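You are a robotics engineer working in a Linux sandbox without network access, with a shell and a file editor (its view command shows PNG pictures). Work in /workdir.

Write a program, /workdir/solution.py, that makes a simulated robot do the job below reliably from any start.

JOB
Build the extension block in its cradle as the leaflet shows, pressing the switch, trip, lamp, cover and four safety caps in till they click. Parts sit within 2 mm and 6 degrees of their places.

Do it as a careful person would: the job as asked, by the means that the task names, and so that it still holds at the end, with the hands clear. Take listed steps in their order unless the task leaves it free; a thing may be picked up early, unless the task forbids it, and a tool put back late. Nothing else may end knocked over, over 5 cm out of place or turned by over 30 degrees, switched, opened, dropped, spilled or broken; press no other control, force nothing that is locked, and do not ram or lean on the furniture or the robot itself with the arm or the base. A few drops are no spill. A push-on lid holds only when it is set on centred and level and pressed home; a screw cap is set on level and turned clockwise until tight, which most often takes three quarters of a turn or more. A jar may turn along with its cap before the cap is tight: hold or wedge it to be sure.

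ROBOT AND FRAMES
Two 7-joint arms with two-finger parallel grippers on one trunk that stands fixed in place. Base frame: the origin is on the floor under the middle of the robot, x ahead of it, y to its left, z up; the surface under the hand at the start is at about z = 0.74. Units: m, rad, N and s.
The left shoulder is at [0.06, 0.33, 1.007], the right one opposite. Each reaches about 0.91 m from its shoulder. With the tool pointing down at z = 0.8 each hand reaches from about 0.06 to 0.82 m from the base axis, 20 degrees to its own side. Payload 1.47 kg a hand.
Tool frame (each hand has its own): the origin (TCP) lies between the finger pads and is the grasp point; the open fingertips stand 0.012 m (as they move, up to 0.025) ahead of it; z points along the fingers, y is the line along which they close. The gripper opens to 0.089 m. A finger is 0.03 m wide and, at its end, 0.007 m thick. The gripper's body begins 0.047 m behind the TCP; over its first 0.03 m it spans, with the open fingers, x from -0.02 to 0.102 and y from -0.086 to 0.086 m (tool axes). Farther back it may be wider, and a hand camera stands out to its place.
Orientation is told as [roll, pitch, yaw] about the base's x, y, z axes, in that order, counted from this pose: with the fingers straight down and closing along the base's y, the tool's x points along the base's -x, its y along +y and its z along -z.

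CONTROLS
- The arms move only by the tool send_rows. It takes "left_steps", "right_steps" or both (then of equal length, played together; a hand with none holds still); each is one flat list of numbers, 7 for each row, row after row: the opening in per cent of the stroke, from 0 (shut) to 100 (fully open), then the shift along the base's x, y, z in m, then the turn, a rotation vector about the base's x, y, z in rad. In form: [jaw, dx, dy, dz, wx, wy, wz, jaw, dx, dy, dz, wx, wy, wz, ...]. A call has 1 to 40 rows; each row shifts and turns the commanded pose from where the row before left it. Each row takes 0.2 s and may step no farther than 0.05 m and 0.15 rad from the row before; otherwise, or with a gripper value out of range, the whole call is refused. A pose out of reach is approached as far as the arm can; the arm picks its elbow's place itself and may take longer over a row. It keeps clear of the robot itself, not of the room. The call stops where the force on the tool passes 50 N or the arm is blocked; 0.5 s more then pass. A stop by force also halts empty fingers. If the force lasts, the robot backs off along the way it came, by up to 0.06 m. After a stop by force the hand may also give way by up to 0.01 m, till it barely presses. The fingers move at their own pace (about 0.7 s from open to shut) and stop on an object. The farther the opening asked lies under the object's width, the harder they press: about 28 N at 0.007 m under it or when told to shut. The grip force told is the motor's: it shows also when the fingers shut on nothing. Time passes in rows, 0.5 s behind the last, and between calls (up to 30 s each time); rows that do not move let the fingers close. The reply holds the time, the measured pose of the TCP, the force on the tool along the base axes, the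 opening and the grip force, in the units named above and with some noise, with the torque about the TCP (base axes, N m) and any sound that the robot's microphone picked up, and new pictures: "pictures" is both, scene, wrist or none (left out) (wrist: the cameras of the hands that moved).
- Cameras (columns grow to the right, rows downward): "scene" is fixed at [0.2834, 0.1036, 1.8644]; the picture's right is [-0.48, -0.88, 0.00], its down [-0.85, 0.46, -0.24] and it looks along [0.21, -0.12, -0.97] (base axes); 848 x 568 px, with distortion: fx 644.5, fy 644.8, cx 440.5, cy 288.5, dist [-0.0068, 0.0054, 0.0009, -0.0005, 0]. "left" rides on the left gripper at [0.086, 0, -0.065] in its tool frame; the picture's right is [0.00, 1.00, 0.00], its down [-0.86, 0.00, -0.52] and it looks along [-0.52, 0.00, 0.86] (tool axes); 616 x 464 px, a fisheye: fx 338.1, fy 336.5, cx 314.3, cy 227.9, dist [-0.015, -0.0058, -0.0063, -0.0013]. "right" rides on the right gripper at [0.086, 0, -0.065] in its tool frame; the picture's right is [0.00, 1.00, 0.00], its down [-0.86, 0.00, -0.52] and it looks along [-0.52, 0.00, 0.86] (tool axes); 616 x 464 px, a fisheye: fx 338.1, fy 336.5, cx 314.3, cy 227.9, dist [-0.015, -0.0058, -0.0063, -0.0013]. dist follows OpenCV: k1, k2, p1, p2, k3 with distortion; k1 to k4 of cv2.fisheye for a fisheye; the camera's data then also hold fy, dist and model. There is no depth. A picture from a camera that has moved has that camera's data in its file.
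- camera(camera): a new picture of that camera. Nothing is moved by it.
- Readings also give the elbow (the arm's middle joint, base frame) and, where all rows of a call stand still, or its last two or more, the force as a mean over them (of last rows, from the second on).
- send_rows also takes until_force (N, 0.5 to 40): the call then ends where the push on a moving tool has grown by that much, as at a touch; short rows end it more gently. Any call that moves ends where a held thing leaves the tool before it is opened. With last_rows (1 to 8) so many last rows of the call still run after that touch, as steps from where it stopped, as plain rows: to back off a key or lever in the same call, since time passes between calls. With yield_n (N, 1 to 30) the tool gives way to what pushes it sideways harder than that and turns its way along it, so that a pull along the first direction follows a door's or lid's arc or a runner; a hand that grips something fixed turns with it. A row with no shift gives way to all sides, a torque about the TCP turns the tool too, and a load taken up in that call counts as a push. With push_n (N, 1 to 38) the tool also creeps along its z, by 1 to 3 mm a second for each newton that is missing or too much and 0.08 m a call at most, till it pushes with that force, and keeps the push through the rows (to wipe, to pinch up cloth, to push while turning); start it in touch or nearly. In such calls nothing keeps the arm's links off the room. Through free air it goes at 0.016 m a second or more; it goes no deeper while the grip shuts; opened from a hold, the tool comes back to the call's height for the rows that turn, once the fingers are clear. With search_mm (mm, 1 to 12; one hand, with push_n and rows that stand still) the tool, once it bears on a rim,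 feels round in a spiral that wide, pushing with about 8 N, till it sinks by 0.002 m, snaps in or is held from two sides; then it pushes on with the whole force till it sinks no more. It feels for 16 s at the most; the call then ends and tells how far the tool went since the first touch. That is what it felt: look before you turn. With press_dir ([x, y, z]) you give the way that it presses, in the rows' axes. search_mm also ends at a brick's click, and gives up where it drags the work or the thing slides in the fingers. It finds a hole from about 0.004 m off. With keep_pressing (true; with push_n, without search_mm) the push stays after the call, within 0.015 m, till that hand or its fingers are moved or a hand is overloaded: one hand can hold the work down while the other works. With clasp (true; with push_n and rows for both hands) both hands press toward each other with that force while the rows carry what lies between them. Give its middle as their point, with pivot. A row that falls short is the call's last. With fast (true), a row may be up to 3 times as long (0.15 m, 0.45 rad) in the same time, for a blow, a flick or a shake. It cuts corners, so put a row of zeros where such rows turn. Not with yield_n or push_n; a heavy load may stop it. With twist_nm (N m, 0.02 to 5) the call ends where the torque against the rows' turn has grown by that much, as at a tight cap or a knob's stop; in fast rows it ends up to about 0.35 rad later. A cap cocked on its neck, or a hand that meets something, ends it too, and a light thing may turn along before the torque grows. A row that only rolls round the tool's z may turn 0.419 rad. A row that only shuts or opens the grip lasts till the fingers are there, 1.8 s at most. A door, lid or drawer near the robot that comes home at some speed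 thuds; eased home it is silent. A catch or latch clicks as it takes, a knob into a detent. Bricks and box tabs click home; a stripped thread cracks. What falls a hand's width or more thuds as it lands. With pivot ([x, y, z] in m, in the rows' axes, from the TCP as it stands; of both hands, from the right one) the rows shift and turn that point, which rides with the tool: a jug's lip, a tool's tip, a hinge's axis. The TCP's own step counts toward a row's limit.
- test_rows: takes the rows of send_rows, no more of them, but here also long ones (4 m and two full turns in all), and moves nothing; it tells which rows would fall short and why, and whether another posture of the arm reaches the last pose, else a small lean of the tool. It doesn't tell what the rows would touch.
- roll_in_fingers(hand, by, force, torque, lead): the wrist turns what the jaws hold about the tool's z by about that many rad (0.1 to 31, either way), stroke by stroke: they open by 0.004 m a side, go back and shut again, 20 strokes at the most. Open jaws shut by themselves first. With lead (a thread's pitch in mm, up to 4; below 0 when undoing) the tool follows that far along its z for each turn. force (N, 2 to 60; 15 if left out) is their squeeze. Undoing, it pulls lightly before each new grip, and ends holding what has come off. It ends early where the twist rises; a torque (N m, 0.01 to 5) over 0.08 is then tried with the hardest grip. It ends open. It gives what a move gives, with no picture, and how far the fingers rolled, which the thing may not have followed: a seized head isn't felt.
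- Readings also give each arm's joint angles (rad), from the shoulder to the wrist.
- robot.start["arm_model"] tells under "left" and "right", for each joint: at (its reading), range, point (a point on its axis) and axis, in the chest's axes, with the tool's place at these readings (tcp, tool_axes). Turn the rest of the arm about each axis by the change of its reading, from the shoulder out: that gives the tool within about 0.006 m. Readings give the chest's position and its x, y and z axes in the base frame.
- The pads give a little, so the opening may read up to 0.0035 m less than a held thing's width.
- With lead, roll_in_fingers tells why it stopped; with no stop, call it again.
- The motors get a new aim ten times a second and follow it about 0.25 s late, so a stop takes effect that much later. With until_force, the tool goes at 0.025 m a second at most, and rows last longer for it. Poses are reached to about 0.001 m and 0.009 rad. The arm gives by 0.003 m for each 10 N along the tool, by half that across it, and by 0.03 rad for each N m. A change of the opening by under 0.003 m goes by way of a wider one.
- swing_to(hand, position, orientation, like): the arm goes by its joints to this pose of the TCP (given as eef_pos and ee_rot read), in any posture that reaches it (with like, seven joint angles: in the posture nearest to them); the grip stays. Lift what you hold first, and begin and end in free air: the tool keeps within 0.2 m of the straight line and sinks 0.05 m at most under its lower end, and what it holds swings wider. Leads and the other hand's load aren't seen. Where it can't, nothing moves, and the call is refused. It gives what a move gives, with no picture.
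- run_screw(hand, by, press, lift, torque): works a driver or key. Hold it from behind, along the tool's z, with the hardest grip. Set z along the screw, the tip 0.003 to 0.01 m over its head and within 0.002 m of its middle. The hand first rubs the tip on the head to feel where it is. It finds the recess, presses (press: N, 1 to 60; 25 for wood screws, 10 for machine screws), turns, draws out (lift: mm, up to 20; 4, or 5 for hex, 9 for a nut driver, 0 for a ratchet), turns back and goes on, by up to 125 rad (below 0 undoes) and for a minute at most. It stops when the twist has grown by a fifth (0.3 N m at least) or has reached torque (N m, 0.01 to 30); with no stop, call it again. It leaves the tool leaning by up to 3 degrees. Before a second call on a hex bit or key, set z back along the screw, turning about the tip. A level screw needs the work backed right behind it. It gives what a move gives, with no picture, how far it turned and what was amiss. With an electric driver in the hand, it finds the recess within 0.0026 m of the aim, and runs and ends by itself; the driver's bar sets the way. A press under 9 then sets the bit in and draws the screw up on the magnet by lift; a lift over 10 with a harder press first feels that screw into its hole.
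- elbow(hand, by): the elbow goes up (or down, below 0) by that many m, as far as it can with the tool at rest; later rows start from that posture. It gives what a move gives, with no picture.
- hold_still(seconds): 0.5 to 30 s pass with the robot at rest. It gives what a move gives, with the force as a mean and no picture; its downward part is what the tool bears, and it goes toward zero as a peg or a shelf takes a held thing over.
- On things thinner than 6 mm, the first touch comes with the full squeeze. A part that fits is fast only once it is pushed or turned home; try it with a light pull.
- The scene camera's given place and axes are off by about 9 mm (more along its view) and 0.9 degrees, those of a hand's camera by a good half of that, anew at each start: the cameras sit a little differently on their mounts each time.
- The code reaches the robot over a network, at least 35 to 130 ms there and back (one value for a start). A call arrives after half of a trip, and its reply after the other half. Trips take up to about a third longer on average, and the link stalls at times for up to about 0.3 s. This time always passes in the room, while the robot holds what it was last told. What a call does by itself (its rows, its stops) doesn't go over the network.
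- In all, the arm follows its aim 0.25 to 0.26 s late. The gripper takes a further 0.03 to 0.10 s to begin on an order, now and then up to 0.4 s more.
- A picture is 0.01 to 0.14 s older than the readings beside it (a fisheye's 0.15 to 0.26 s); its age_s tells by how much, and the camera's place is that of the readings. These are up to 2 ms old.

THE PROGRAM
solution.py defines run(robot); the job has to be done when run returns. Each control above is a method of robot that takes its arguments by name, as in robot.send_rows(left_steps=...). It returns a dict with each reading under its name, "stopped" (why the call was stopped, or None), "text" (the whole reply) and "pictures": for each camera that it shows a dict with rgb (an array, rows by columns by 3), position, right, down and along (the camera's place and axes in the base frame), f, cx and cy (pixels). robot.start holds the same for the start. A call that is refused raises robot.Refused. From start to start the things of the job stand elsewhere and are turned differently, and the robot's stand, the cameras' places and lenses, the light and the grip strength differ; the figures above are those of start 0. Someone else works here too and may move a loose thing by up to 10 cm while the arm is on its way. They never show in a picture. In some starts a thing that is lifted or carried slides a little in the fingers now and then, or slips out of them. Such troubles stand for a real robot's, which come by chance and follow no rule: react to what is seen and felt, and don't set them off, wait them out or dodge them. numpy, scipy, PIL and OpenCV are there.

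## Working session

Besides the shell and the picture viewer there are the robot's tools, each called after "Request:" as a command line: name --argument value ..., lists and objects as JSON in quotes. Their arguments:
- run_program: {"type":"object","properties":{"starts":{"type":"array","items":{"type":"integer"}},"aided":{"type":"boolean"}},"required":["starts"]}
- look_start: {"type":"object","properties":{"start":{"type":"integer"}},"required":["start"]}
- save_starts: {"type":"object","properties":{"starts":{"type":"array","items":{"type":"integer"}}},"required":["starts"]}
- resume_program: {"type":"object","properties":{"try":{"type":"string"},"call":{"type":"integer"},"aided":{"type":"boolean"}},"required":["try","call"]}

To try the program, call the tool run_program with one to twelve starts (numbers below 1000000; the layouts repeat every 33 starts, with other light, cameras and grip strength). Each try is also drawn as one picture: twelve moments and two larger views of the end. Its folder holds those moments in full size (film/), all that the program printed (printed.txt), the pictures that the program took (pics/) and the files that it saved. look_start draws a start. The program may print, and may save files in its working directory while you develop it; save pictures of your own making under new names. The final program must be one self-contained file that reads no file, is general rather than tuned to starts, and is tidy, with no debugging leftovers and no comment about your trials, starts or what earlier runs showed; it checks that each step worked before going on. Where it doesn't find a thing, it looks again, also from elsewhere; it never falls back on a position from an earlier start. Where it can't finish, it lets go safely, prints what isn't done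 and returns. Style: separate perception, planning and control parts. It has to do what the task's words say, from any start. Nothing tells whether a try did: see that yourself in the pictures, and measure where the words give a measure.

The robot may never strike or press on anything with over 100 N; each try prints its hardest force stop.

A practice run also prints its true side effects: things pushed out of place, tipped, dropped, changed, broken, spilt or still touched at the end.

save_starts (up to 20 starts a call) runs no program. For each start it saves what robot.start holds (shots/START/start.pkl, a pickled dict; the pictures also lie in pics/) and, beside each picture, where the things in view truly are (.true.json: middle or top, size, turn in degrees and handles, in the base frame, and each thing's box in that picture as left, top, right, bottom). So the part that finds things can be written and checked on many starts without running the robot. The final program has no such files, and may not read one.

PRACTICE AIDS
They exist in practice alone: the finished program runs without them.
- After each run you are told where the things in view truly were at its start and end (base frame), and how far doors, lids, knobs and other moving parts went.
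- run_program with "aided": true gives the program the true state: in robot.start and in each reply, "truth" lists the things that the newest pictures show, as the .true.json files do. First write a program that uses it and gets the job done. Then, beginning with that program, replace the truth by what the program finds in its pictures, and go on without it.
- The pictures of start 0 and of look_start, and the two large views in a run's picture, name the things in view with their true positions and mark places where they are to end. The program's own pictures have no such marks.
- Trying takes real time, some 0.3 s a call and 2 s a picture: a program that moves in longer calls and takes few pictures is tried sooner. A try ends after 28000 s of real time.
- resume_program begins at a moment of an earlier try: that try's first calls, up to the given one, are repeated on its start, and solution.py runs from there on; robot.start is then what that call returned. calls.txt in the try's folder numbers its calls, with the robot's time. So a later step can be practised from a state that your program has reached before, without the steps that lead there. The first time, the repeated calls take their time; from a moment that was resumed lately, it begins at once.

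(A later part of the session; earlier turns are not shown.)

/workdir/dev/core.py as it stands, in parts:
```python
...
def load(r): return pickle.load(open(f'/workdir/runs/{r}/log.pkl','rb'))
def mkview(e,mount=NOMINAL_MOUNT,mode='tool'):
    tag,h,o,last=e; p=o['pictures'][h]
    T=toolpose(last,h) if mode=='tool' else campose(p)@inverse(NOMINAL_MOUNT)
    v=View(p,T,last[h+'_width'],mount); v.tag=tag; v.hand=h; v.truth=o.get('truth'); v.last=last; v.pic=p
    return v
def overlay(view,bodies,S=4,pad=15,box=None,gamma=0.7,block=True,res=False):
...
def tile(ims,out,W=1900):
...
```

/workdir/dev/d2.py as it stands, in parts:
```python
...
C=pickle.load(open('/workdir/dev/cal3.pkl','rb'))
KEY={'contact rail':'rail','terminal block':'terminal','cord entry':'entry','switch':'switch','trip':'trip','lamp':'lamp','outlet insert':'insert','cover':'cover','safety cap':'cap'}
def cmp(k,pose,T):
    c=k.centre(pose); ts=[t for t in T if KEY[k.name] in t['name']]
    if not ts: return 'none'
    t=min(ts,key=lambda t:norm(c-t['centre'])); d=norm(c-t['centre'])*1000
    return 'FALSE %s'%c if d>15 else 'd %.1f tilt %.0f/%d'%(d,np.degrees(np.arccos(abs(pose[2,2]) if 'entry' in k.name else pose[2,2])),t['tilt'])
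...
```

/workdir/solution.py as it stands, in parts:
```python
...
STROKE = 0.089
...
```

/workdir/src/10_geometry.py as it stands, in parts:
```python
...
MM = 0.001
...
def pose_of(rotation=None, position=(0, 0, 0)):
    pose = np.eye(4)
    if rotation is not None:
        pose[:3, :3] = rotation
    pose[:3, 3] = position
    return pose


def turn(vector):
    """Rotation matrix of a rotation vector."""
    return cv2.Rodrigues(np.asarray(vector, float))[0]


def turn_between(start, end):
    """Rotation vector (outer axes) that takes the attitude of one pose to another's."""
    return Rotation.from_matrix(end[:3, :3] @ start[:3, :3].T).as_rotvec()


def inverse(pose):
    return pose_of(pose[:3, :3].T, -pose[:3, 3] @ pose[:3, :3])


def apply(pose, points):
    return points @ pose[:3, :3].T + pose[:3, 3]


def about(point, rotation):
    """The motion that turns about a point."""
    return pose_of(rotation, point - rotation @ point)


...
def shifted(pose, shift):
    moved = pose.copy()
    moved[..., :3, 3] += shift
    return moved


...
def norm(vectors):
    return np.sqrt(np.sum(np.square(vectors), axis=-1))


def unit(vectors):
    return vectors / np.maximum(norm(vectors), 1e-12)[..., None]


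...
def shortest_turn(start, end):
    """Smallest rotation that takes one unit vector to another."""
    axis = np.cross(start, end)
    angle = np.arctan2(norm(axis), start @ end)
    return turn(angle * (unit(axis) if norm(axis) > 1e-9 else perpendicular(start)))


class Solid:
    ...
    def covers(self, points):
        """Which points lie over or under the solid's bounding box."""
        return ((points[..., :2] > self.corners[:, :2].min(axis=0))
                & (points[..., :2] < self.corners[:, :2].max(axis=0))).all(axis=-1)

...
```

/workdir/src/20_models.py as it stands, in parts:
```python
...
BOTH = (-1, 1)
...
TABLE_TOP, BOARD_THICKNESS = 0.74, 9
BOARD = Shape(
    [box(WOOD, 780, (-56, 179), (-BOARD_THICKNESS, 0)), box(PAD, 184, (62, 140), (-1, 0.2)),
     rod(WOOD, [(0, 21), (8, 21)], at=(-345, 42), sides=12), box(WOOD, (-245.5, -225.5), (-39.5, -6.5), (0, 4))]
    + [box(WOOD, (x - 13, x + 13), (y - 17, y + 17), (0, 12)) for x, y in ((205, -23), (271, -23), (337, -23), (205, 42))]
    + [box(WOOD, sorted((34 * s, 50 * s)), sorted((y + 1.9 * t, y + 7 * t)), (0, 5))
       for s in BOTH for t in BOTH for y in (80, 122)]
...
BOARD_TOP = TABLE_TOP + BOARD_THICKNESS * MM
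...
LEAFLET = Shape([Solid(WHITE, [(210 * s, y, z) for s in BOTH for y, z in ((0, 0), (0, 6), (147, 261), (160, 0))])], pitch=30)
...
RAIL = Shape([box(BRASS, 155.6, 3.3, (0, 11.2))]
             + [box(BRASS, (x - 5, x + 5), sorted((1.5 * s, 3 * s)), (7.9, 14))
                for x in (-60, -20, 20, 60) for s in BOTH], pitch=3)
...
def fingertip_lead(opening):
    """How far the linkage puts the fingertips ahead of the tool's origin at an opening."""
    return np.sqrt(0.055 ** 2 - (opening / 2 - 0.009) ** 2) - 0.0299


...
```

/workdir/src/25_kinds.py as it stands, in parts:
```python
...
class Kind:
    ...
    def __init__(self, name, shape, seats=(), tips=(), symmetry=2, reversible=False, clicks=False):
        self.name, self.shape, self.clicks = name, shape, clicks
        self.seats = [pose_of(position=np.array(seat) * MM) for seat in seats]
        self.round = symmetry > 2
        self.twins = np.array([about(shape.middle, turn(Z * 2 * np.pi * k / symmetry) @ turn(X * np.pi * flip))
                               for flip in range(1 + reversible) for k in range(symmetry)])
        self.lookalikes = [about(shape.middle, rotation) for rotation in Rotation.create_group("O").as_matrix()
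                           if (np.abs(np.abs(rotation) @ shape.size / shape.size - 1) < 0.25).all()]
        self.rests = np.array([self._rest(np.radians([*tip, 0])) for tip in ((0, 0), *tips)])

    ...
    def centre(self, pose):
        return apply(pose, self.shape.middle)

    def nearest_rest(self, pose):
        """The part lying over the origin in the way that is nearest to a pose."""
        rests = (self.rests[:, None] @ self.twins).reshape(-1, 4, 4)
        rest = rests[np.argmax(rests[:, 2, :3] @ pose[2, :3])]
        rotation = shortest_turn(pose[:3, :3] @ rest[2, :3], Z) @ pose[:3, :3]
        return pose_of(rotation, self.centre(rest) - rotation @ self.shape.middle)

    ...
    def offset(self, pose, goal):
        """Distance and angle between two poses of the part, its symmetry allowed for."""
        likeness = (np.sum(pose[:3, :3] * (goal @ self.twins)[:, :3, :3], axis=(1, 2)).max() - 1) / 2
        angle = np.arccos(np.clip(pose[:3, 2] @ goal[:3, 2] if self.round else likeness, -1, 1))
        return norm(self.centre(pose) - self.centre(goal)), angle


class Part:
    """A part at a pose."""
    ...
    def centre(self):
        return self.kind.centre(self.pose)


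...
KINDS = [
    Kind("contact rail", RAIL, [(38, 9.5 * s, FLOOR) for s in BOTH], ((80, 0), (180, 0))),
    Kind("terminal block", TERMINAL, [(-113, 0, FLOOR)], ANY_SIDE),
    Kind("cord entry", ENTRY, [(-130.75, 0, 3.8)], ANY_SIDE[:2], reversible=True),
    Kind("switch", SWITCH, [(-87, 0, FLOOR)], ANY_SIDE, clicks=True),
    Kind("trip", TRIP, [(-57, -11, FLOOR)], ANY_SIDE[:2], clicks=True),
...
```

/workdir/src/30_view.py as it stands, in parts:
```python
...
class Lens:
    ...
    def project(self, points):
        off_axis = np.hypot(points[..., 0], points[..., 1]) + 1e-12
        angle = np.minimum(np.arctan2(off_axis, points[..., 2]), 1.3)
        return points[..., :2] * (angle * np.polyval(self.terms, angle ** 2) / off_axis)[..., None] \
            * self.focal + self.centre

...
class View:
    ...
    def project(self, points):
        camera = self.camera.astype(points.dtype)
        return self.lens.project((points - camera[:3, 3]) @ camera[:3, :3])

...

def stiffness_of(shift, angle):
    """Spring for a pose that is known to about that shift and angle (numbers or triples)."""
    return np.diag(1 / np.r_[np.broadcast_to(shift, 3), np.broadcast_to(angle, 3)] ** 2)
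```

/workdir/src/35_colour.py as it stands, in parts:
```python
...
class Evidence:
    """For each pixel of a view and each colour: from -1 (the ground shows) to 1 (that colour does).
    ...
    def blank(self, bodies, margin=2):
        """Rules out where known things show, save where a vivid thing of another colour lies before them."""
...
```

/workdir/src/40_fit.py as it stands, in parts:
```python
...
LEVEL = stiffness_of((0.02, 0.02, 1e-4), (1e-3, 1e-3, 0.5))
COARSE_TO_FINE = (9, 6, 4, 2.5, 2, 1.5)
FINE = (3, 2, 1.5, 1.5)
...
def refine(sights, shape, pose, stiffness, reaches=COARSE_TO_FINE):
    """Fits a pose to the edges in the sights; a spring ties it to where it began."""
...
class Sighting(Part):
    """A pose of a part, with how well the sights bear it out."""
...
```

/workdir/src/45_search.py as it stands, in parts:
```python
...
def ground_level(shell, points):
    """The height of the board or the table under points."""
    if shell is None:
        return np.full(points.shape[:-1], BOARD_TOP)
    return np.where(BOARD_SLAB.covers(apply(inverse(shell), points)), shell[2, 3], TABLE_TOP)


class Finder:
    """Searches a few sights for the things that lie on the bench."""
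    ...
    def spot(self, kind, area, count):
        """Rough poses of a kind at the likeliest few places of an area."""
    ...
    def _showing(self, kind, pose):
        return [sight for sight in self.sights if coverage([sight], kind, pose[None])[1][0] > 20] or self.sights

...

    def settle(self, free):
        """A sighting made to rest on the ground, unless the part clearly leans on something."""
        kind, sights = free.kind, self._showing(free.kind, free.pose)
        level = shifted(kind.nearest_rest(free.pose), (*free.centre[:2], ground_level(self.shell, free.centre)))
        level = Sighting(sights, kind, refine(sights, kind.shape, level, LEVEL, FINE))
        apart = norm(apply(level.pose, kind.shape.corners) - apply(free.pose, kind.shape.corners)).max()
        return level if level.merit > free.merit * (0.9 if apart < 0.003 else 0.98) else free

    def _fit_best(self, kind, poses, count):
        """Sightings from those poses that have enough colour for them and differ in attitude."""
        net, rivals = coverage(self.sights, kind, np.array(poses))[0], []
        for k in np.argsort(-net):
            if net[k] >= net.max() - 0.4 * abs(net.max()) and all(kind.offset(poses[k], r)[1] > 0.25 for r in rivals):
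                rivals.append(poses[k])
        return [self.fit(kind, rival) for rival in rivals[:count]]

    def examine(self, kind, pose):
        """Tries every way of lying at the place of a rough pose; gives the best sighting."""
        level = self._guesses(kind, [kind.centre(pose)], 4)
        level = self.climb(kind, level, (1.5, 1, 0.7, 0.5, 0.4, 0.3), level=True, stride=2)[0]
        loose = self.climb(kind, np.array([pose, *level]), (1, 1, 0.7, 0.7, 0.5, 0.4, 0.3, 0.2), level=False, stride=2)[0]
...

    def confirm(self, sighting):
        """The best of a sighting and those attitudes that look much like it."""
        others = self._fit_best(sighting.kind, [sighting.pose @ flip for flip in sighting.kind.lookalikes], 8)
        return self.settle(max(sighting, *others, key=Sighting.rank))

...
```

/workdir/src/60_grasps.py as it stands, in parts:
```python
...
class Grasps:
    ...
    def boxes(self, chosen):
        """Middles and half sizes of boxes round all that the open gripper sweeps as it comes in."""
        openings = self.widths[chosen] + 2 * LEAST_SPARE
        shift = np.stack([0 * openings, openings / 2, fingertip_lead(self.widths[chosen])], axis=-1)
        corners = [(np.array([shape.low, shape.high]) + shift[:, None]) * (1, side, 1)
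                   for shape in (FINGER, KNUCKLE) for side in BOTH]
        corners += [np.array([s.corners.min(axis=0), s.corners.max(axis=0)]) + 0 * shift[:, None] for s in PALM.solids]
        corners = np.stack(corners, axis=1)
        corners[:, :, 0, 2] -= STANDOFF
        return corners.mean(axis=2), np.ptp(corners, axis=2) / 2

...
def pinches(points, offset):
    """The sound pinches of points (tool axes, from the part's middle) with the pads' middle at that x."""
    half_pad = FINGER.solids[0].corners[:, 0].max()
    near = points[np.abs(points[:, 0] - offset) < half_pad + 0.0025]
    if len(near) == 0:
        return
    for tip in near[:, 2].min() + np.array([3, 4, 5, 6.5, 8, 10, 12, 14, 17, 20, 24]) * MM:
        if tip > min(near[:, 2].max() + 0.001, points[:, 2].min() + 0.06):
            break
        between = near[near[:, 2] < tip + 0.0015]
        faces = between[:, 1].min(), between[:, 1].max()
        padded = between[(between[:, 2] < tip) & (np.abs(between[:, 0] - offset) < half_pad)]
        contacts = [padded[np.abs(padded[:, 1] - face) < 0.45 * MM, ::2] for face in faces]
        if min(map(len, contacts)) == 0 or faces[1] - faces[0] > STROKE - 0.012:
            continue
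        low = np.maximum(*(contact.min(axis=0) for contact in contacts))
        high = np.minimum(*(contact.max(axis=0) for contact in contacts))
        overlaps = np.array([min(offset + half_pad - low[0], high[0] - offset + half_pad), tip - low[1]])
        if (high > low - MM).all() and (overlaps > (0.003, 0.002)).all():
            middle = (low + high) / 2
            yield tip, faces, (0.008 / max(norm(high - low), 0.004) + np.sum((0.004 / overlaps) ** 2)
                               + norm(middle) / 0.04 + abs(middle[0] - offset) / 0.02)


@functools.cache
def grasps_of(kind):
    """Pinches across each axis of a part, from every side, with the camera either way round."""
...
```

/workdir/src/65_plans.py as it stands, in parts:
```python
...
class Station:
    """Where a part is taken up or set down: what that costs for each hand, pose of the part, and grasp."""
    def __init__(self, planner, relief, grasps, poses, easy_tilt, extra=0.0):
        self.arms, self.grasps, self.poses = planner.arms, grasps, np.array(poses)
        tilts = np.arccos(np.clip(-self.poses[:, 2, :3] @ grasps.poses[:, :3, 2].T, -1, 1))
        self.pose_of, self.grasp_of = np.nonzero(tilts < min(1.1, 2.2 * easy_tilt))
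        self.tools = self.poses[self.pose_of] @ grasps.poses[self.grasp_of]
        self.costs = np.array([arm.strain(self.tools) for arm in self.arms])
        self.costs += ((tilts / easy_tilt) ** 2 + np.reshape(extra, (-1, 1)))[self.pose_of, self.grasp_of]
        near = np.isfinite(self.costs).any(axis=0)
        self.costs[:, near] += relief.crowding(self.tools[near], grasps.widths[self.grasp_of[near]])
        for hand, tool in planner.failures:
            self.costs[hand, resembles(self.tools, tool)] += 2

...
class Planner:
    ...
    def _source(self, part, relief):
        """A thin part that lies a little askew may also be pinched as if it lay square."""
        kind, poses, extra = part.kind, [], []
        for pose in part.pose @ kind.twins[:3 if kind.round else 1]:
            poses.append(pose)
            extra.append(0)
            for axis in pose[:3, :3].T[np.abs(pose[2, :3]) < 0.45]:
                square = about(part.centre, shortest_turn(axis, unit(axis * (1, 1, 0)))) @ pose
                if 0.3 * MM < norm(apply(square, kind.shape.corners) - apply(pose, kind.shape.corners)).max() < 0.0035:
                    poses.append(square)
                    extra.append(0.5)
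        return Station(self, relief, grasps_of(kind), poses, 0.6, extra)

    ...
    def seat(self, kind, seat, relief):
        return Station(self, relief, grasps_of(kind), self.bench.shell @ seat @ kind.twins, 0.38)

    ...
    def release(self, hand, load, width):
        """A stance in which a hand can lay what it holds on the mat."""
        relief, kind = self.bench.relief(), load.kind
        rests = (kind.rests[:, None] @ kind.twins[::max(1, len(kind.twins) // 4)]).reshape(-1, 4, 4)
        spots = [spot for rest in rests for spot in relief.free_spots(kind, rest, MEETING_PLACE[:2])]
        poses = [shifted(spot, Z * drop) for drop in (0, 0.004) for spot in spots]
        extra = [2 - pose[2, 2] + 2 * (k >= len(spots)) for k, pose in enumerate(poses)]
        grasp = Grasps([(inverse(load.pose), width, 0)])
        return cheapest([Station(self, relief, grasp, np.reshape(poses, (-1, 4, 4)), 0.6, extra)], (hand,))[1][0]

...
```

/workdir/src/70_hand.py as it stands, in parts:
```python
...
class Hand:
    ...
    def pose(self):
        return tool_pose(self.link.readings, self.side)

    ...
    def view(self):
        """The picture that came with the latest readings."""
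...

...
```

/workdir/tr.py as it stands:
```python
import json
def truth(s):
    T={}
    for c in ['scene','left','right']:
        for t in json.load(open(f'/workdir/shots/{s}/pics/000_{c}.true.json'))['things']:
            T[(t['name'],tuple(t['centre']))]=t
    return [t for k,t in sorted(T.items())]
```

```bash
cd /workdir; export MIN=4.5; (python dev/p1.py 009_start4 009_start9 010_start1 010_start10 010_start14 010_start21 > v/o1.txt 2>&1 &) ; timeout 570 python dev/p1.py 010_start23 010_start26 010_start3 010_start30 010_start31 010_start7 > v/o2.txt 2>&1; cat v/o1.txt v/o2.txt
```

```text
== 010_start23
block [0.76 0.3 ] up28 10s 7.2 L t2 cx tip[0, 10, 14] -> t30 SEAT
trip [0.54 0.4 ] up90 16s 8.0 L t15 cy tip[-2, 0, -2] H(63,28 z0.85) -> R t15 cy tip[1, 0, 18] SEAT
cap [ 0.78 -0.09] up104 10s 8.7 R t31 cx tip[0, -3, 15] H(69,70 z0.86) -> L t0 cy tip[0, 0, 15] SEAT
total 81
== 010_start26
switch [0.68 0.44] up178 16s 6.2 L t2 cx tip[0, 0, 12] H(90,90 z0.87) -> R t0 cx tip[0, 0, 15] SEAT
cap [ 0.42 -0.29] up133 11s 7.3 R t2 cy tip[4, 0, 17] H(69,70 z0.86) -> L t0 cx tip[0, 0, 15] SEAT
total 59
== 010_start3
total 29
== 010_start30
entry [0.72 0.23] up90 10s 10.7 L t0 cy tip[2, 0, -3] H(64,29 z0.85) -> R t15 cx tip[0, 10, 17] SEAT
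switch [0.43 0.28] up90 13s 6.7 L t0 cy tip[2, 0, 10] H(68,32 z0.84) -> R t0 cx tip[0, 0, 18] SEAT
insert [0.83 0.31] up0 1s 6.0 L t30 cy tip[-29, 0, 24] -> t30 SEAT
cap [ 0.42 -0.24] up180 10s 6.4 R t0 cx tip[0, 0, 10] H(90,90 z0.87) -> L t0 cx tip[0, 0, 15] SEAT
total 59
== 010_start31
rail [0.72 0.05] up59 7s NONE
trip [0.73 0.3 ] up90 11s 8.7 L t0 cx tip[0, 4, -2] H(66,33 z0.85) -> R t0 cy tip[-6, 0, 18] SEAT
lamp [0.45 0.24] up90 12s 14.4 R t60 cx tip[0, 10, 10] -> t30 mat[0.4  0.04] | 2.9 L t0 cx tip[0, -12, 17] -> t0 SEAT
insert [0.71 0.18] up13 18s 5.3 L t2 cx tip[0, 1, 9] -> t15 mat[0.38 0.02] | 0.7 L t0 cy tip[0, 0, 16] -> t0 SEAT
total 72
== 010_start7
rail [0.72 0.24] up63 7s NONE
total 38
```

```bash
cd /workdir; sleep 60; cat v/o1.txt; python -c "
from tr import truth
for s in (0,7,14,17,28,31):
  for t in truth(s):
    if 'rail' in t['name'] and t['tilt']>20 or 'lamp' in t['name'] and t['tilt']>20: print(s,{k:v for k,v in t.items() if k not in('box','size')})
"
cat > dev/p2.py <<'EOF'
exec(open('/workdir/dev/d2.py').read().split("if __name__")[0])
ims=[]
for r,key in (('010_start31','rail'),('010_start7','rail'),('010_start14','rail'),('009_start0','rail')):
    L=load(r); B,leaf,S=pickle.load(open(f'/workdir/v/stock_{r}.pkl','rb'))
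    p=[p for k,p in S if key in k and p[2,2]<0.8][0]; print(r,(inverse(B)@p)[:3,3]*1000,(inverse(B)@p)[:3,:3].T.round(2).tolist())
    V=[mkview(e,C[(r,e[1])][0]) for e in L]
    V=sorted([v for v in V if v.lens.covers(v.project(p[None,:3,3]),60)[0]],key=lambda v:norm(v.eye-p[:3,3]))[:2]
    for v in V:
        c=v.project(p[None,:3,3])[0].astype(int); ims.append(overlay(v,[(RAIL,p),(BOARD,B)],S=3,box=(max(0,c[0]-78),max(0,c[1]-70),c[0]+78,c[1]+70)))
tile(ims,'/workdir/v/a.png')
EOF
python dev/p2.py
```

```text
== 009_start4
block [0.45 0.03] up90 12s 10.9 R t15 cy tip[-4, 0, 18] H(69,23 z0.85) -> L t15 cy tip[18, 0, 10] SEAT
switch [0.44 0.15] up90 5s 6.6 R t60 cx tip[0, 3, 20] -> t30 SEAT
total 66
== 009_start9
block [0.76 0.16] up23 9s 7.5 L t9 cx tip[0, 10, 14] -> t30 SEAT
trip [0.8  0.31] up90 13s 7.8 L t15 cx tip[0, -2, -2] H(55,57 z0.85) -> R t0 cy tip[6, 0, 15] SEAT
cap [ 0.46 -0.33] up174 11s 6.5 R t6 cx tip[0, 0, 10] H(90,90 z0.87) -> L t0 cx tip[0, 0, 15] SEAT
cap [ 0.6 -0.4] up133 17s 7.3 R t2 cy tip[4, 0, 17] H(69,70 z0.86) -> L t0 cx tip[0, 0, 15] SEAT
total 78
== 010_start1
rail [ 0.76 -0.19] up0 1s 5.5 R t0 cy tip[20, 0, 11] -> t0 SEAT
block [0.77 0.12] up0 1s 5.6 L t15 cy tip[11, 0, 12] -> t15 SEAT
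cap [ 0.46 -0.17] up180 10s 6.4 L t0 cx tip[0, 0, 10] H(90,90 z0.87) -> R t0 cx tip[0, 0, 15] SEAT
cap [ 0.47 -0.46] up174 17s 7.2 R t6 cx tip[0, 0, 10] H(83,82 z0.87) -> L t15 cx tip[0, 4, 19] SEAT
total 52
== 010_start10
trip [ 0.43 -0.01] up90 12s 7.8 L t15 cy tip[-2, 0, -3] H(63,29 z0.85) -> R t15 cy tip[-1, 0, 18] SEAT
insert [0.75 0.09] up180 17s 6.9 L t15 cy tip[5, 0, 9] H(102,63 z0.87) -> R t0 cy tip[0, 0, 16] SEAT
total 57
== 010_start14
rail [0.77 0.  ] up76 7s 17.8 R t41 cz tip[-65, 9, 6] H(72,36 z0.85) -> L t0 cy tip[-20, 0, 9] SEAT
switch [0.49 0.14] up90 14s 6.7 L t0 cy tip[-2, 0, 10] H(49,50 z0.84) -> R t0 cx tip[0, 0, 18] SEAT
cap [ 0.47 -0.27] up180 10s 6.4 R t0 cx tip[0, 0, 10] H(90,90 z0.87) -> L t0 cx tip[0, 0, 15] SEAT
total 55
== 010_start21
switch [0.61 0.35] up90 14s 6.3 L t15 cy tip[3, 0, 17] H(79,43 z0.85) -> R t0 cx tip[0, 0, 15] SEAT
lamp [ 0.45 -0.01] up90 9s 14.2 L t30 cx tip[0, 4, 4] H(48,12 z0.84) -> R t0 cx tip[0, -12, 26] SEAT
cap [ 0.59 -0.49] up133 9s 7.5 R t2 cy tip[-4, 0, 17] H(69,70 z0.86) -> L t0 cx tip[0, 0, 15] SEAT
total 53
0 {'name': 'brass contact rail', 'centre': [0.726, -0.108, 0.743], 'yaw': 79.0, 'tilt': 80, 'foot_top_z': [0.739, 0.747]}
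7 {'name': 'brass contact rail', 'centre': [0.722, 0.242, 0.747], 'yaw': 79.0, 'tilt': 90, 'foot_top_z': [0.739, 0.754]}
14 {'name': 'brass contact rail', 'centre': [0.769, 0.002, 0.748], 'yaw': 75.0, 'tilt': 94, 'foot_top_z': [0.739, 0.756]}
17 {'name': 'brass contact rail', 'centre': [0.449, 0.094, 0.743], 'yaw': -98.0, 'tilt': 80, 'foot_top_z': [0.739, 0.747]}
28 {'name': 'brass contact rail', 'centre': [0.728, 0.028, 0.746], 'yaw': 104.0, 'tilt': 90, 'foot_top_z': [0.739, 0.753]}
31 {'name': 'brass contact rail', 'centre': [0.721, 0.047, 0.743], 'yaw': -94.0, 'tilt': 80, 'foot_top_z': [0.739, 0.747]}
31 {'name': 'green pilot lamp', 'centre': [0.451, 0.239, 0.745], 'yaw': -90.0, 'tilt': 90, 'foot_top_z': [0.739, 0.751]}
010_start31 [-21.789 192.197  -9.429] [[1.0, -0.07, -0.02], [0.02, 0.52, -0.86], [0.06, 0.85, 0.52]]
010_start7 [-217.551  193.084   -5.566] [[0.98, -0.19, 0.04], [0.12, 0.45, -0.89], [0.15, 0.88, 0.46]]
010_start14 [-27.935 189.346  -3.72 ] [[-0.97, 0.26, -0.06], [-0.12, -0.21, 0.97], [0.23, 0.94, 0.24]]
009_start0 [ 32.7   196.324  -9.216] [[0.98, -0.2, 0.01], [0.07, 0.31, -0.95], [0.18, 0.93, 0.31]]
```

View /workdir/v/a.png

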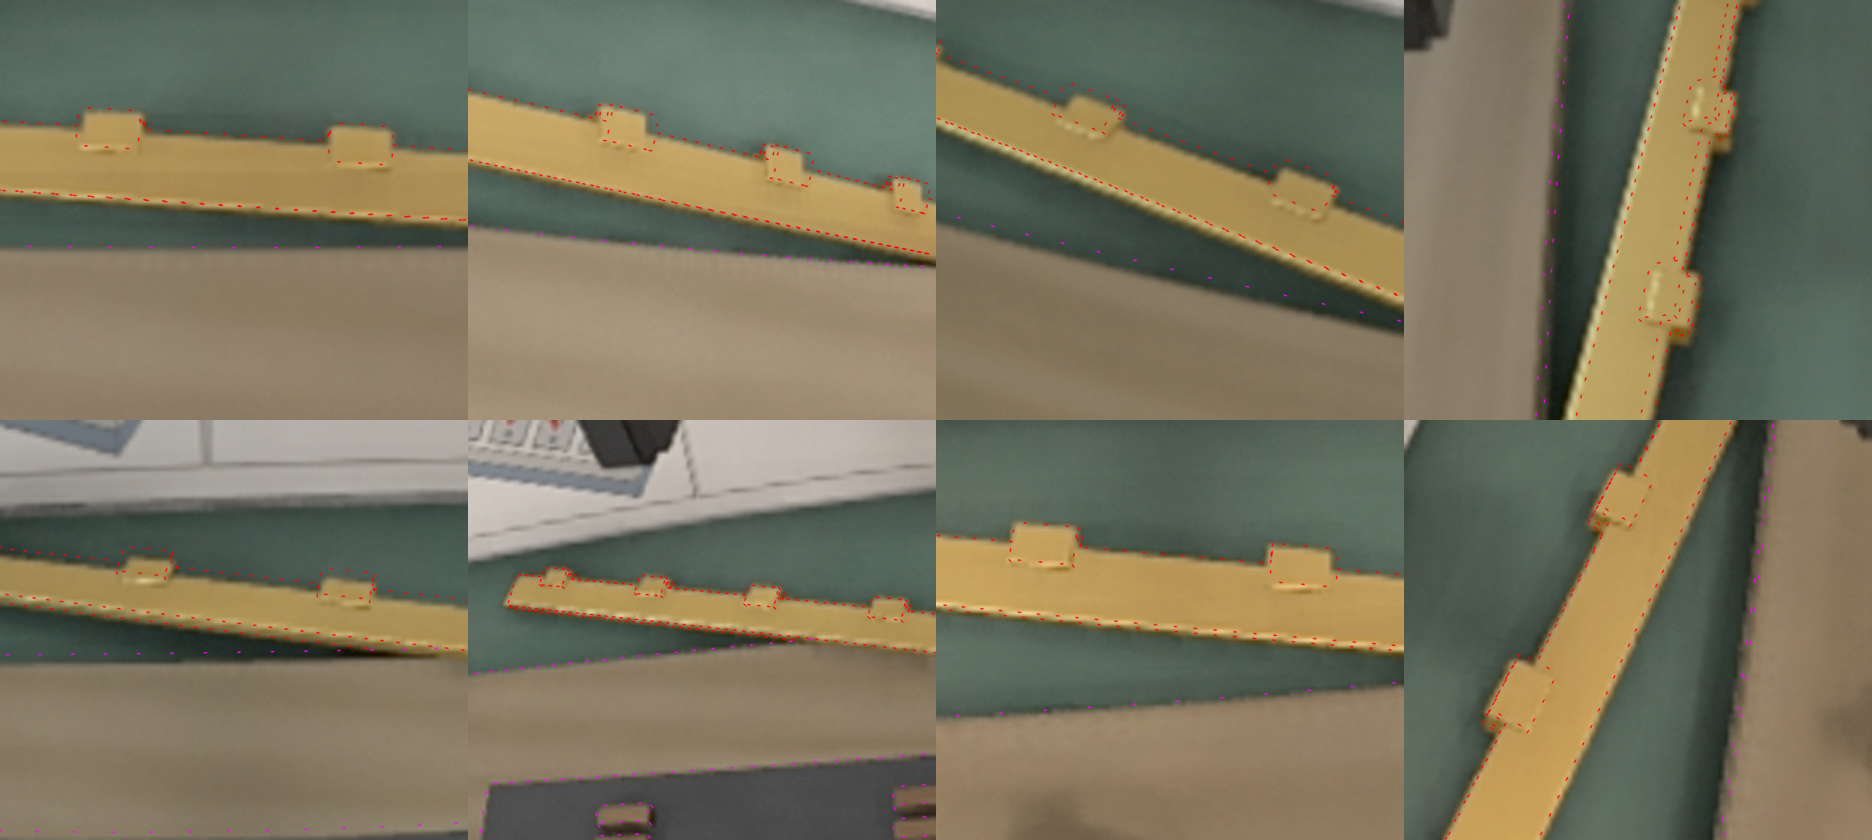

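```bash
cd /workdir; cat > dev/ed.py <<'EOF'
def sub(f,a,b,n=1):
    import glob
    f=glob.glob('/workdir/src/%s*'%f)[0] if f[:2].isdigit() else f
    s=open(f).read(); assert a in s,(f,a); open(f,'w').write(s.replace(a,b,n))
def between(f,a,b,new):
    import glob
    f=glob.glob('/workdir/src/%s*'%f)[0] if f[:2].isdigit() else f
    s=open(f).read(); i=s.index(a); j=s.index(b,i) if b else len(s); open(f,'w').write(s[:i]+new+s[j:])
EOF
python - <<'EOF'
exec(open('dev/ed.py').read())
between('60','        padded = between','@functools.cache','''        inset = np.minimum(tip - between[:, 2], half_pad - np.abs(between[:, 0] - offset))
        touching = [(inset > 0) & (np.abs(between[:, 1] - face) < 0.45 * MM) for face in faces]
        if not all(side.any() for side in touching) or faces[1] - faces[0] > STROKE - 0.012:
            continue
        low = np.max([between[side, ::2].min(axis=0) for side in touching], axis=0)
        high = np.min([between[side, ::2].max(axis=0) for side in touching], axis=0)
        opposed = ((between[:, ::2] > low - 1.5 * MM) & (between[:, ::2] < high + 1.5 * MM)).all(axis=1)
        bite = min(inset[side & opposed].max(initial=0) for side in touching)
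        if bite > 0.002:
            middle = (low + high) / 2
            yield tip, faces, (0.008 / max(norm(high - low), 0.004) + (0.0045 / bite) ** 2
                               + norm(middle) / 0.04 + abs(middle[0] - offset) / 0.02)


''')
between('60','        openings = self.widths[chosen]','        corners += ','''        widths = self.widths[chosen]
        shift = np.stack([0 * widths, widths / 2, fingertip_lead(widths)], axis=-1)
        corners = [(np.array([shape.low, shape.high + LEAST_SPARE * Y]) + shift[:, None]) * (1, side, 1)
                   for shape in (FINGER, KNUCKLE) for side in BOTH]
''')
sub('60','all that the open gripper sweeps as it comes in','all that the gripper sweeps as it comes in and shuts')
sub('65','np.reshape(extra, (-1, 1)))[','extra)[')
sub('65','grasps_of(kind), poses, 0.6, extra)','grasps_of(kind), poses, 0.6, np.c_[extra])')
sub('65','(-1, 4, 4)), 0.6, extra)]','(-1, 4, 4)), 0.6, np.c_[extra])]')
sub('65','''        return Station(self, relief, grasps_of(kind), self.bench.shell @ seat @ kind.twins, 0.38)''','''        grasps = grasps_of(kind)
        return Station(self, relief, grasps, self.bench.shell @ seat @ kind.twins, 0.38, grasps.weakness / 2)''')
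between('45','    def settle(self, free):','    def _fit_best','''    def settle(self, free):
        """A sighting made to rest on the ground, unless the part clearly leans on something."""
        kind, sights = free.kind, self._showing(free.kind, free.pose)
        level = shifted(kind.nearest_rest(free.pose), (*free.centre[:2], ground_level(self.shell, free.centre)))
        if kind.slender:
            leaning = about(kind.centre(level), shortest_turn(level[:3, 0], free.pose[:3, 0])) @ level
            leaning = shifted(leaning, free.centre - kind.centre(level))
            free = Sighting(sights, kind, refine(sights, kind.shape, leaning, turned_spring(UNROLLED, leaning), (4, *FINE)))
        level = Sighting(sights, kind, refine(sights, kind.shape, level, LEVEL, FINE))
        apart = norm(apply(level.pose, kind.shape.corners) - apply(free.pose, kind.shape.corners)).max()
        return level if level.merit > free.merit * (0.9 if apart < 0.003 else 0.98) else free

''')
sub('45','''    def confirm(self''','''    def identify(self, kind, place, radius):
        """The best sighting of a kind near a place, or None."""
        poses = self.spot(kind, (place[:2] - radius, place[:2] + radius), 2)
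        sightings = [self.examine(kind, pose) for pose in poses]
        return max((sighting for sighting in sightings if sighting.trust > 1), key=Sighting.rank, default=None)

    def confirm(self''')
sub('25',"        self.round = symmetry > 2\n","        self.round, self.slender = symmetry > 2, shape.size[0] > 8 * shape.size[1:].max()\n")
sub('40',"COARSE_TO_FINE =","UNROLLED = stiffness_of(0.01, (0.01, 0.3, 0.3))\nCOARSE_TO_FINE =")
sub('30','''def stiffness_of(shift''','''def turned_spring(stiffness, frame):
    """A spring that is given in the axes of a frame."""
    axes = np.kron(np.eye(2), frame[:3, :3])
    return axes @ stiffness @ axes.T


def stiffness_of(shift''')
EOF
cat > dev/d5.py <<'EOF'
exec(open('/workdir/dev/d2.py').read().split("if __name__")[0])
BYNAME={k.name:k for k in KINDS}
key=sys.argv[1]
for r in sys.argv[2:]:
    L=load(r); B,leaf,S=pickle.load(open(f'/workdir/v/stock_{r}.pkl','rb')); S=[Part(BYNAME[k],p) for k,p in S]
    G={}
    for e in L:
        if e[0]=='close': t=e[2]['info']; G.setdefault((t['name'],tuple(t['centre'])),[]).append(e)
    for (name,c),es in G.items():
        if key not in name and key!='all': continue
        k=[k for k in KINDS if KEY[k.name] in name][0]
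        V=[mkview(e,C[(r,e[1])][0]) for e in es]; t0=time.time(); F=Finder([Evidence(v,B) for v in V],B)
        me=min(S,key=lambda p:norm(p.centre-c)); F.blank([p.body for p in S if p is not me]+[(LEAFLET,leaf)])
        s=F.identify(k,np.array(c),0.03)
        if s is None: print(r,name,'NONE'); continue
        P=apply(s.pose,k.shape.corners)[:,2]
        print(r,KEY[k.name],len(V),cmp(k,s.pose,V[-1].truth),'z %.1f..%.1f'%(P.min()*1000,P.max()*1000),es[0][2]['info']['foot_top_z'],'trust %.1f'%s.trust,round(time.time()-t0,1))
EOF
python dev/d5.py rail 010_start7 010_start14 010_start31 009_start0
```

```text
010_start7 rail 2 d 3.6 tilt 80/90 z 736.3..751.3 [0.739, 0.754] trust 1.4 3.7
010_start14 rail 1 d 4.2 tilt 80/94 z 736.9..751.7 [0.739, 0.756] trust 1.3 1.2
010_start31 rail 1 d 0.5 tilt 80/80 z 740.0..746.9 [0.739, 0.747] trust 2.0 1.5
009_start0 rail 2 d 1.1 tilt 3/4 z 739.5..762.0 [0.74, 0.765] trust 1.5 1.8
009_start0 rail 2 d 1.2 tilt 80/80 z 740.0..747.0 [0.739, 0.747] trust 1.6 2.6
```

```bash
cd /workdir; cat > dev/p3.py <<'EOF'
exec(open('/workdir/dev/d2.py').read().split("if __name__")[0])
ims=[]; k=KINDS[0]
for r in ('010_start7','010_start14'):
    L=load(r); B,leaf,S=pickle.load(open(f'/workdir/v/stock_{r}.pkl','rb'))
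    es=[e for e in L if e[0]=='close' and 'rail' in e[2]['info']['name']]; c=np.array(es[0][2]['info']['centre'])
    V=[mkview(e,C[(r,e[1])][0]) for e in es]; F=Finder([Evidence(v,B) for v in V],B); F.blank([(LEAFLET,leaf)])
    s=F.identify(k,c,0.03); print((s.centre-c)*1000,s.merit,[ (v.eye-c)*1000 for v in V])
    for roll in (0,5,10,15):
      p=s.pose@about(k.shape.middle,turn(X*np.radians(roll)*(1 if s.pose[2,1]>0 else -1))); p=shifted(p,c-k.centre(p))
      q=Sighting(F.sights,k,refine(F.sights,RAIL,p,turned_spring(UNROLLED,p),(4,*FINE))); print('  ',np.degrees(np.arccos(q.pose[2,2])).round(),(q.centre-c)*1000,round(q.merit),q.fill.round(2),q.rim.round(2),q.sharp.round(2))
    for v in V: ims.append(overlay(v,[(RAIL,s.pose),(RAIL,q.pose)],S=3,block=False))
tile(ims,'/workdir/v/a.png')
EOF
python dev/p3.py
```

```text
[ 0.812 -0.106 -3.46 ] 38995.6729690394 [array([-92.324, -25.078, 140.503]), array([ -0.938, -95.915, 140.624])]
   80.0 [ 0.238 -0.409 -2.619] 35532 0.87 0.82 0.44
   86.0 [-0.346 -0.56  -1.335] 37975 0.87 0.71 0.54
   90.0 [-0.467 -0.547 -1.569] 39523 0.88 0.68 0.61
   95.0 [-0.553 -0.496 -1.635] 37016 0.89 0.65 0.6
[ 1.105 -0.861 -3.99 ] 14457.853879770926 [array([-144.448,    4.744,  130.615])]
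   81.0 [ 1.316 -0.966 -3.922] 14790 0.72 0.81 0.54
   86.0 [-0.238 -0.501 -2.765] 16144 0.75 0.86 0.62
   91.0 [-0.366 -0.42  -2.338] 17120 0.82 0.94 0.63
   95.0 [-0.463 -0.335 -2.115] 18603 0.86 0.92 0.76
```

View /workdir/v/a.png

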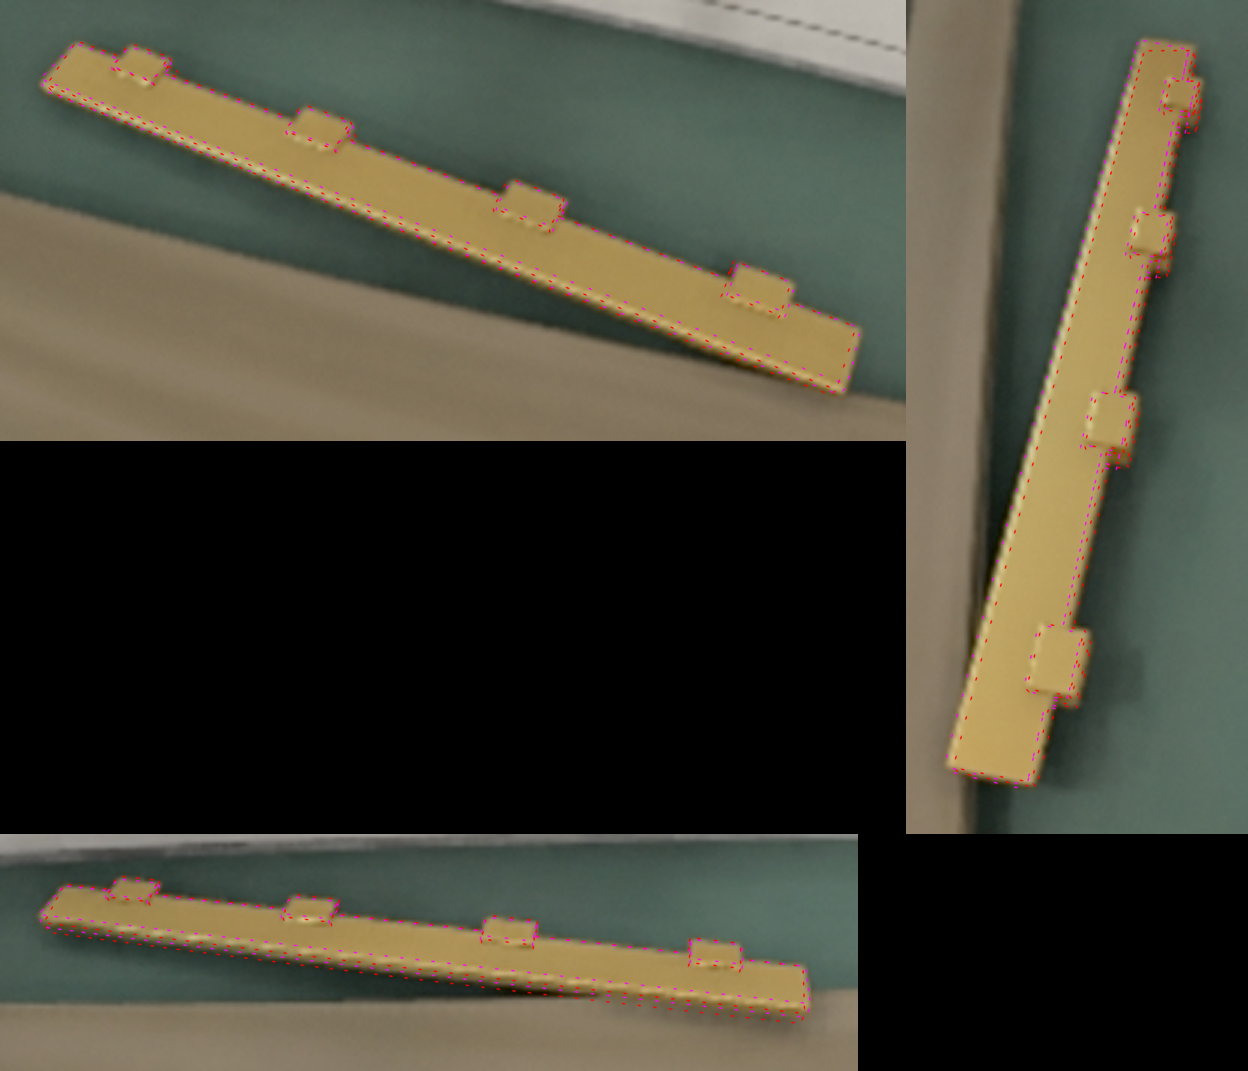

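```bash
cd /workdir; python - <<'EOF'
exec(open('dev/ed.py').read())
between('45','    def settle(self, free):','    def _fit_best','''    def settle(self, free):
        """A sighting made to lie level on the ground, unless the part clearly leans on something."""
        kind, sights = free.kind, self._showing(free.kind, free.pose)
        level = shifted(kind.nearest_rest(free.pose), (*free.centre[:2], ground_level(self.shell, free.centre)))
        leaning = Sighting(sights, kind, self._leaning(sights, free, level))
        level = Sighting(sights, kind, refine(sights, kind.shape, level, LEVEL, FINE))
        apart = norm(apply(level.pose, kind.shape.corners) - apply(leaning.pose, kind.shape.corners)).max()
        return level if level.merit > leaning.merit * (0.9 if apart < 0.003 else 0.98) else leaning

    def _leaning(self, sights, free, level):
        """A pose that just touches the ground. A slender part is taken to lie on one of its usual sides."""
        kind, pose, spring = free.kind, free.pose, stiffness_of((0.01, 0.01, 1e-4), 0.3)
        if kind.slender:
            pose = about(kind.centre(level), shortest_turn(level[:3, 0], pose[:3, 0])) @ level
            pose = shifted(pose, free.centre - kind.centre(pose))
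            spring = spring + turned_spring(UNROLLED, pose)
        for _ in range(2):
            points = apply(pose, kind.shape.cloud)
            sunk = ground_level(self.shell, points) - points[:, 2]
            sunk = np.where(sunk < 0.005, sunk, TABLE_TOP - points[:, 2]).max()
            pose = refine(sights, kind.shape, shifted(pose, Z * sunk * (sunk > -0.002)), spring, FINE)
        return pose

''')
sub('40',"UNROLLED = stiffness_of(0.01, (0.01, 0.3, 0.3))","UNROLLED = stiffness_of(1.0, (0.015, 1.0, 1.0))")
sub('60','near[:, 2].max() + 0.001','near[:, 2].max() + 0.003')
EOF
python dev/d5.py rail 010_start7 010_start14 010_start31 009_start0; python dev/d5.py all 010_start23 010_start31 010_start7 009_start9| grep -v "tilt 0/0"
```

```text
010_start7 brass contact rail NONE
010_start14 brass contact rail NONE
010_start31 rail 1 d 0.5 tilt 80/80 z 740.0..746.9 [0.739, 0.747] trust 2.0 1.5
009_start0 rail 2 d 1.6 tilt 5/4 z 739.0..766.4 [0.74, 0.765] trust 1.2 2.0
009_start0 rail 2 d 1.2 tilt 80/80 z 740.0..747.0 [0.739, 0.747] trust 1.6 2.4
010_start23 terminal 2 d 0.5 tilt 31/30 z 740.1..763.8 [0.739, 0.764] trust 1.5 3.7
010_start23 insert 2 d 1.5 tilt 12/13 z 741.0..777.7 [0.739, 0.78] trust 1.4 2.8
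010_start23 trip 2 d 1.0 tilt 90/90 z 740.0..755.6 [0.74, 0.756] trust 1.7 2.9
010_start23 cap 2 d 1.9 tilt 103/102 z 740.0..769.1 [0.737, 0.771] trust 1.3 4.9
010_start31 rail 1 d 0.5 tilt 80/80 z 740.0..746.9 [0.739, 0.747] trust 2.0 1.5
010_start31 insert 2 d 0.7 tilt 16/13 z 740.0..778.2 [0.739, 0.778] trust 1.4 2.6
010_start31 trip 2 d 1.0 tilt 90/90 z 740.0..757.6 [0.74, 0.758] trust 1.8 2.1
010_start31 lamp 2 d 0.7 tilt 90/90 z 739.9..749.2 [0.739, 0.751] trust 1.4 2.7
010_start31 cover 2 FALSE [ 0.65  -0.179  0.757] z 749.4..765.2 [0.749, 0.765] trust 1.1 7.0
010_start7 brass contact rail NONE
010_start7 insert 2 d 0.3 tilt 13/13 z 740.2..777.0 [0.739, 0.778] trust 1.8 2.4
010_start7 cover 2 d 0.6 tilt 10/9 z 740.4..768.4 [0.74, 0.767] trust 1.8 4.3
009_start9 terminal 2 d 0.8 tilt 25/25 z 740.0..763.4 [0.739, 0.765] trust 1.2 2.5
009_start9 trip 2 d 1.0 tilt 90/90 z 740.0..757.6 [0.74, 0.758] trust 1.8 2.2
009_start9 cap 2 d 0.7 tilt 133/132 z 740.0..762.5 [0.731, 0.77] trust 1.1 3.0
```

```bash
cd /workdir; python - <<'EOF'
exec(open('dev/ed.py').read())
between('45','    def _leaning(self','    def _fit_best','''    def _leaning(self, sights, free, level):
        """A pose that just touches the ground. A slender part is taken to lie near one of its usual sides."""
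        kind, pose, spring = free.kind, free.pose, stiffness_of((0.01, 0.01, 1e-4), 0.3)
        if kind.slender:
            roll = turn_between(level, pose) @ pose[:3, 0]
            pose = about(free.centre, turn(pose[:3, 0] * (np.clip(roll, -0.15, 0.15) - roll))) @ pose
            spring = spring + turned_spring(UNROLLED, pose)
        for reaches in (COARSE_TO_FINE[1:], FINE):
            points = apply(pose, kind.shape.cloud)
            sunk = ground_level(self.shell, points) - points[:, 2]
            sunk = np.where(sunk < 0.005, sunk, TABLE_TOP - points[:, 2]).max()
            towards = sum(unit(sight.view.eye - free.centre) for sight in sights)
            pose = refine(sights, kind.shape, shifted(pose, towards / towards[2] * sunk * (sunk > -0.002)), spring, reaches)
        return pose

''')
sub('40',"(0.015, 1.0, 1.0)","(0.03, 1.0, 1.0)")
between('45','    def identify','    def confirm','''    def identify(self, part, radius):
        """The best sighting of a part at or near the place where it was last, or None."""
        kind, place = part.kind, part.centre[:2]
        others = [pose for pose in self.spot(kind, (place - radius, place + radius), 2) if kind.offset(pose, part.pose)[0] > 0.006]
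        sightings = [self.examine(kind, pose) for pose in (part.pose, *others)]
        sightings = [s for s in sightings if s.trust > 1 and norm(s.centre[:2] - place) < 1.5 * radius]
        return max(sightings, key=Sighting.rank, default=None)

''')
sub('dev/d5.py','s=F.identify(k,np.array(c),0.03)','s=F.identify(me if me.kind is k else Part(k,pose_of(position=c)),0.04)')
EOF
python dev/d5.py rail 010_start7 010_start14 010_start31 009_start0; python dev/d5.py all 010_start23 010_start31 010_start7 009_start9| grep -v "tilt 0/0"
```

```text
010_start7 brass contact rail NONE
010_start14 rail 1 d 7.1 tilt 89/94 z 740.0..761.9 [0.739, 0.756] trust 1.3 1.9
010_start31 rail 1 d 0.5 tilt 80/80 z 740.0..746.9 [0.739, 0.747] trust 2.0 1.4
009_start0 rail 2 d 1.6 tilt 5/4 z 739.0..766.5 [0.74, 0.765] trust 1.2 2.5
009_start0 rail 2 d 1.2 tilt 80/80 z 740.0..747.0 [0.739, 0.747] trust 1.5 2.3
010_start23 terminal 2 d 0.5 tilt 32/30 z 740.1..763.9 [0.739, 0.764] trust 1.5 4.6
010_start23 insert 2 d 1.4 tilt 12/13 z 740.8..777.8 [0.739, 0.78] trust 1.4 3.7
010_start23 trip 2 d 1.0 tilt 90/90 z 740.0..755.6 [0.74, 0.756] trust 1.7 3.2
010_start23 cap 2 d 1.9 tilt 103/102 z 740.0..769.1 [0.737, 0.771] trust 1.3 5.0
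010_start31 rail 1 d 0.5 tilt 80/80 z 740.0..746.9 [0.739, 0.747] trust 2.0 1.4
010_start31 insert 2 d 0.4 tilt 14/13 z 739.9..777.5 [0.739, 0.778] trust 1.4 2.7
010_start31 trip 2 d 1.0 tilt 90/90 z 740.0..757.6 [0.74, 0.758] trust 1.8 2.5
010_start31 lamp 2 d 0.7 tilt 90/90 z 739.9..749.2 [0.739, 0.751] trust 1.4 2.8
010_start7 brass contact rail NONE
010_start7 insert 2 d 0.3 tilt 13/13 z 740.2..777.0 [0.739, 0.778] trust 1.8 4.1
010_start7 cover 2 d 0.6 tilt 10/9 z 740.4..768.4 [0.74, 0.767] trust 1.8 5.8
009_start9 terminal 2 d 0.7 tilt 25/25 z 740.0..763.4 [0.739, 0.765] trust 1.3 4.4
009_start9 trip 2 d 1.0 tilt 90/90 z 740.0..757.6 [0.74, 0.758] trust 1.8 2.6
009_start9 cap 2 d 0.6 tilt 133/132 z 740.0..762.5 [0.731, 0.77] trust 1.1 3.5
```

```bash
cd /workdir; python - <<'EOF'
exec(open('dev/ed.py').read())
between('45','            points = apply(pose, kind.shape.cloud)','    def _fit_best','''            sunk = min(np.array([TABLE_TOP, BOARD_TOP]) - apply(pose, kind.shape.corners)[:, 2].min(), key=abs)
            towards = sum(unit(sight.view.eye - free.centre) for sight in sights)
            pose = refine(sights, kind.shape, shifted(pose, towards / towards[2] * sunk * (sunk > -0.002)), spring, reaches)
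        return pose

''')
EOF
python dev/d5.py rail 010_start7 010_start14 010_start31 009_start0; python dev/p3.py 2>&1 | head -5
```

```text
010_start7 brass contact rail NONE
010_start14 rail 1 d 4.8 tilt 89/94 z 739.4..759.2 [0.739, 0.756] trust 1.4 1.8
010_start31 rail 1 d 0.5 tilt 80/80 z 740.0..746.9 [0.739, 0.747] trust 2.0 1.5
009_start0 rail 2 d 0.8 tilt 4/4 z 739.4..763.6 [0.74, 0.765] trust 1.6 2.4
009_start0 rail 2 d 1.2 tilt 80/80 z 740.0..747.0 [0.739, 0.747] trust 1.5 2.4
Traceback (most recent call last):
  File "/workdir/dev/p3.py", line 7, in <module>
    s=F.identify(k,c,0.03); print((s.centre-c)*1000,s.merit,[ (v.eye-c)*1000 for v in V])
TypeError: Finder.identify() takes 3 positional arguments but 4 were given
```

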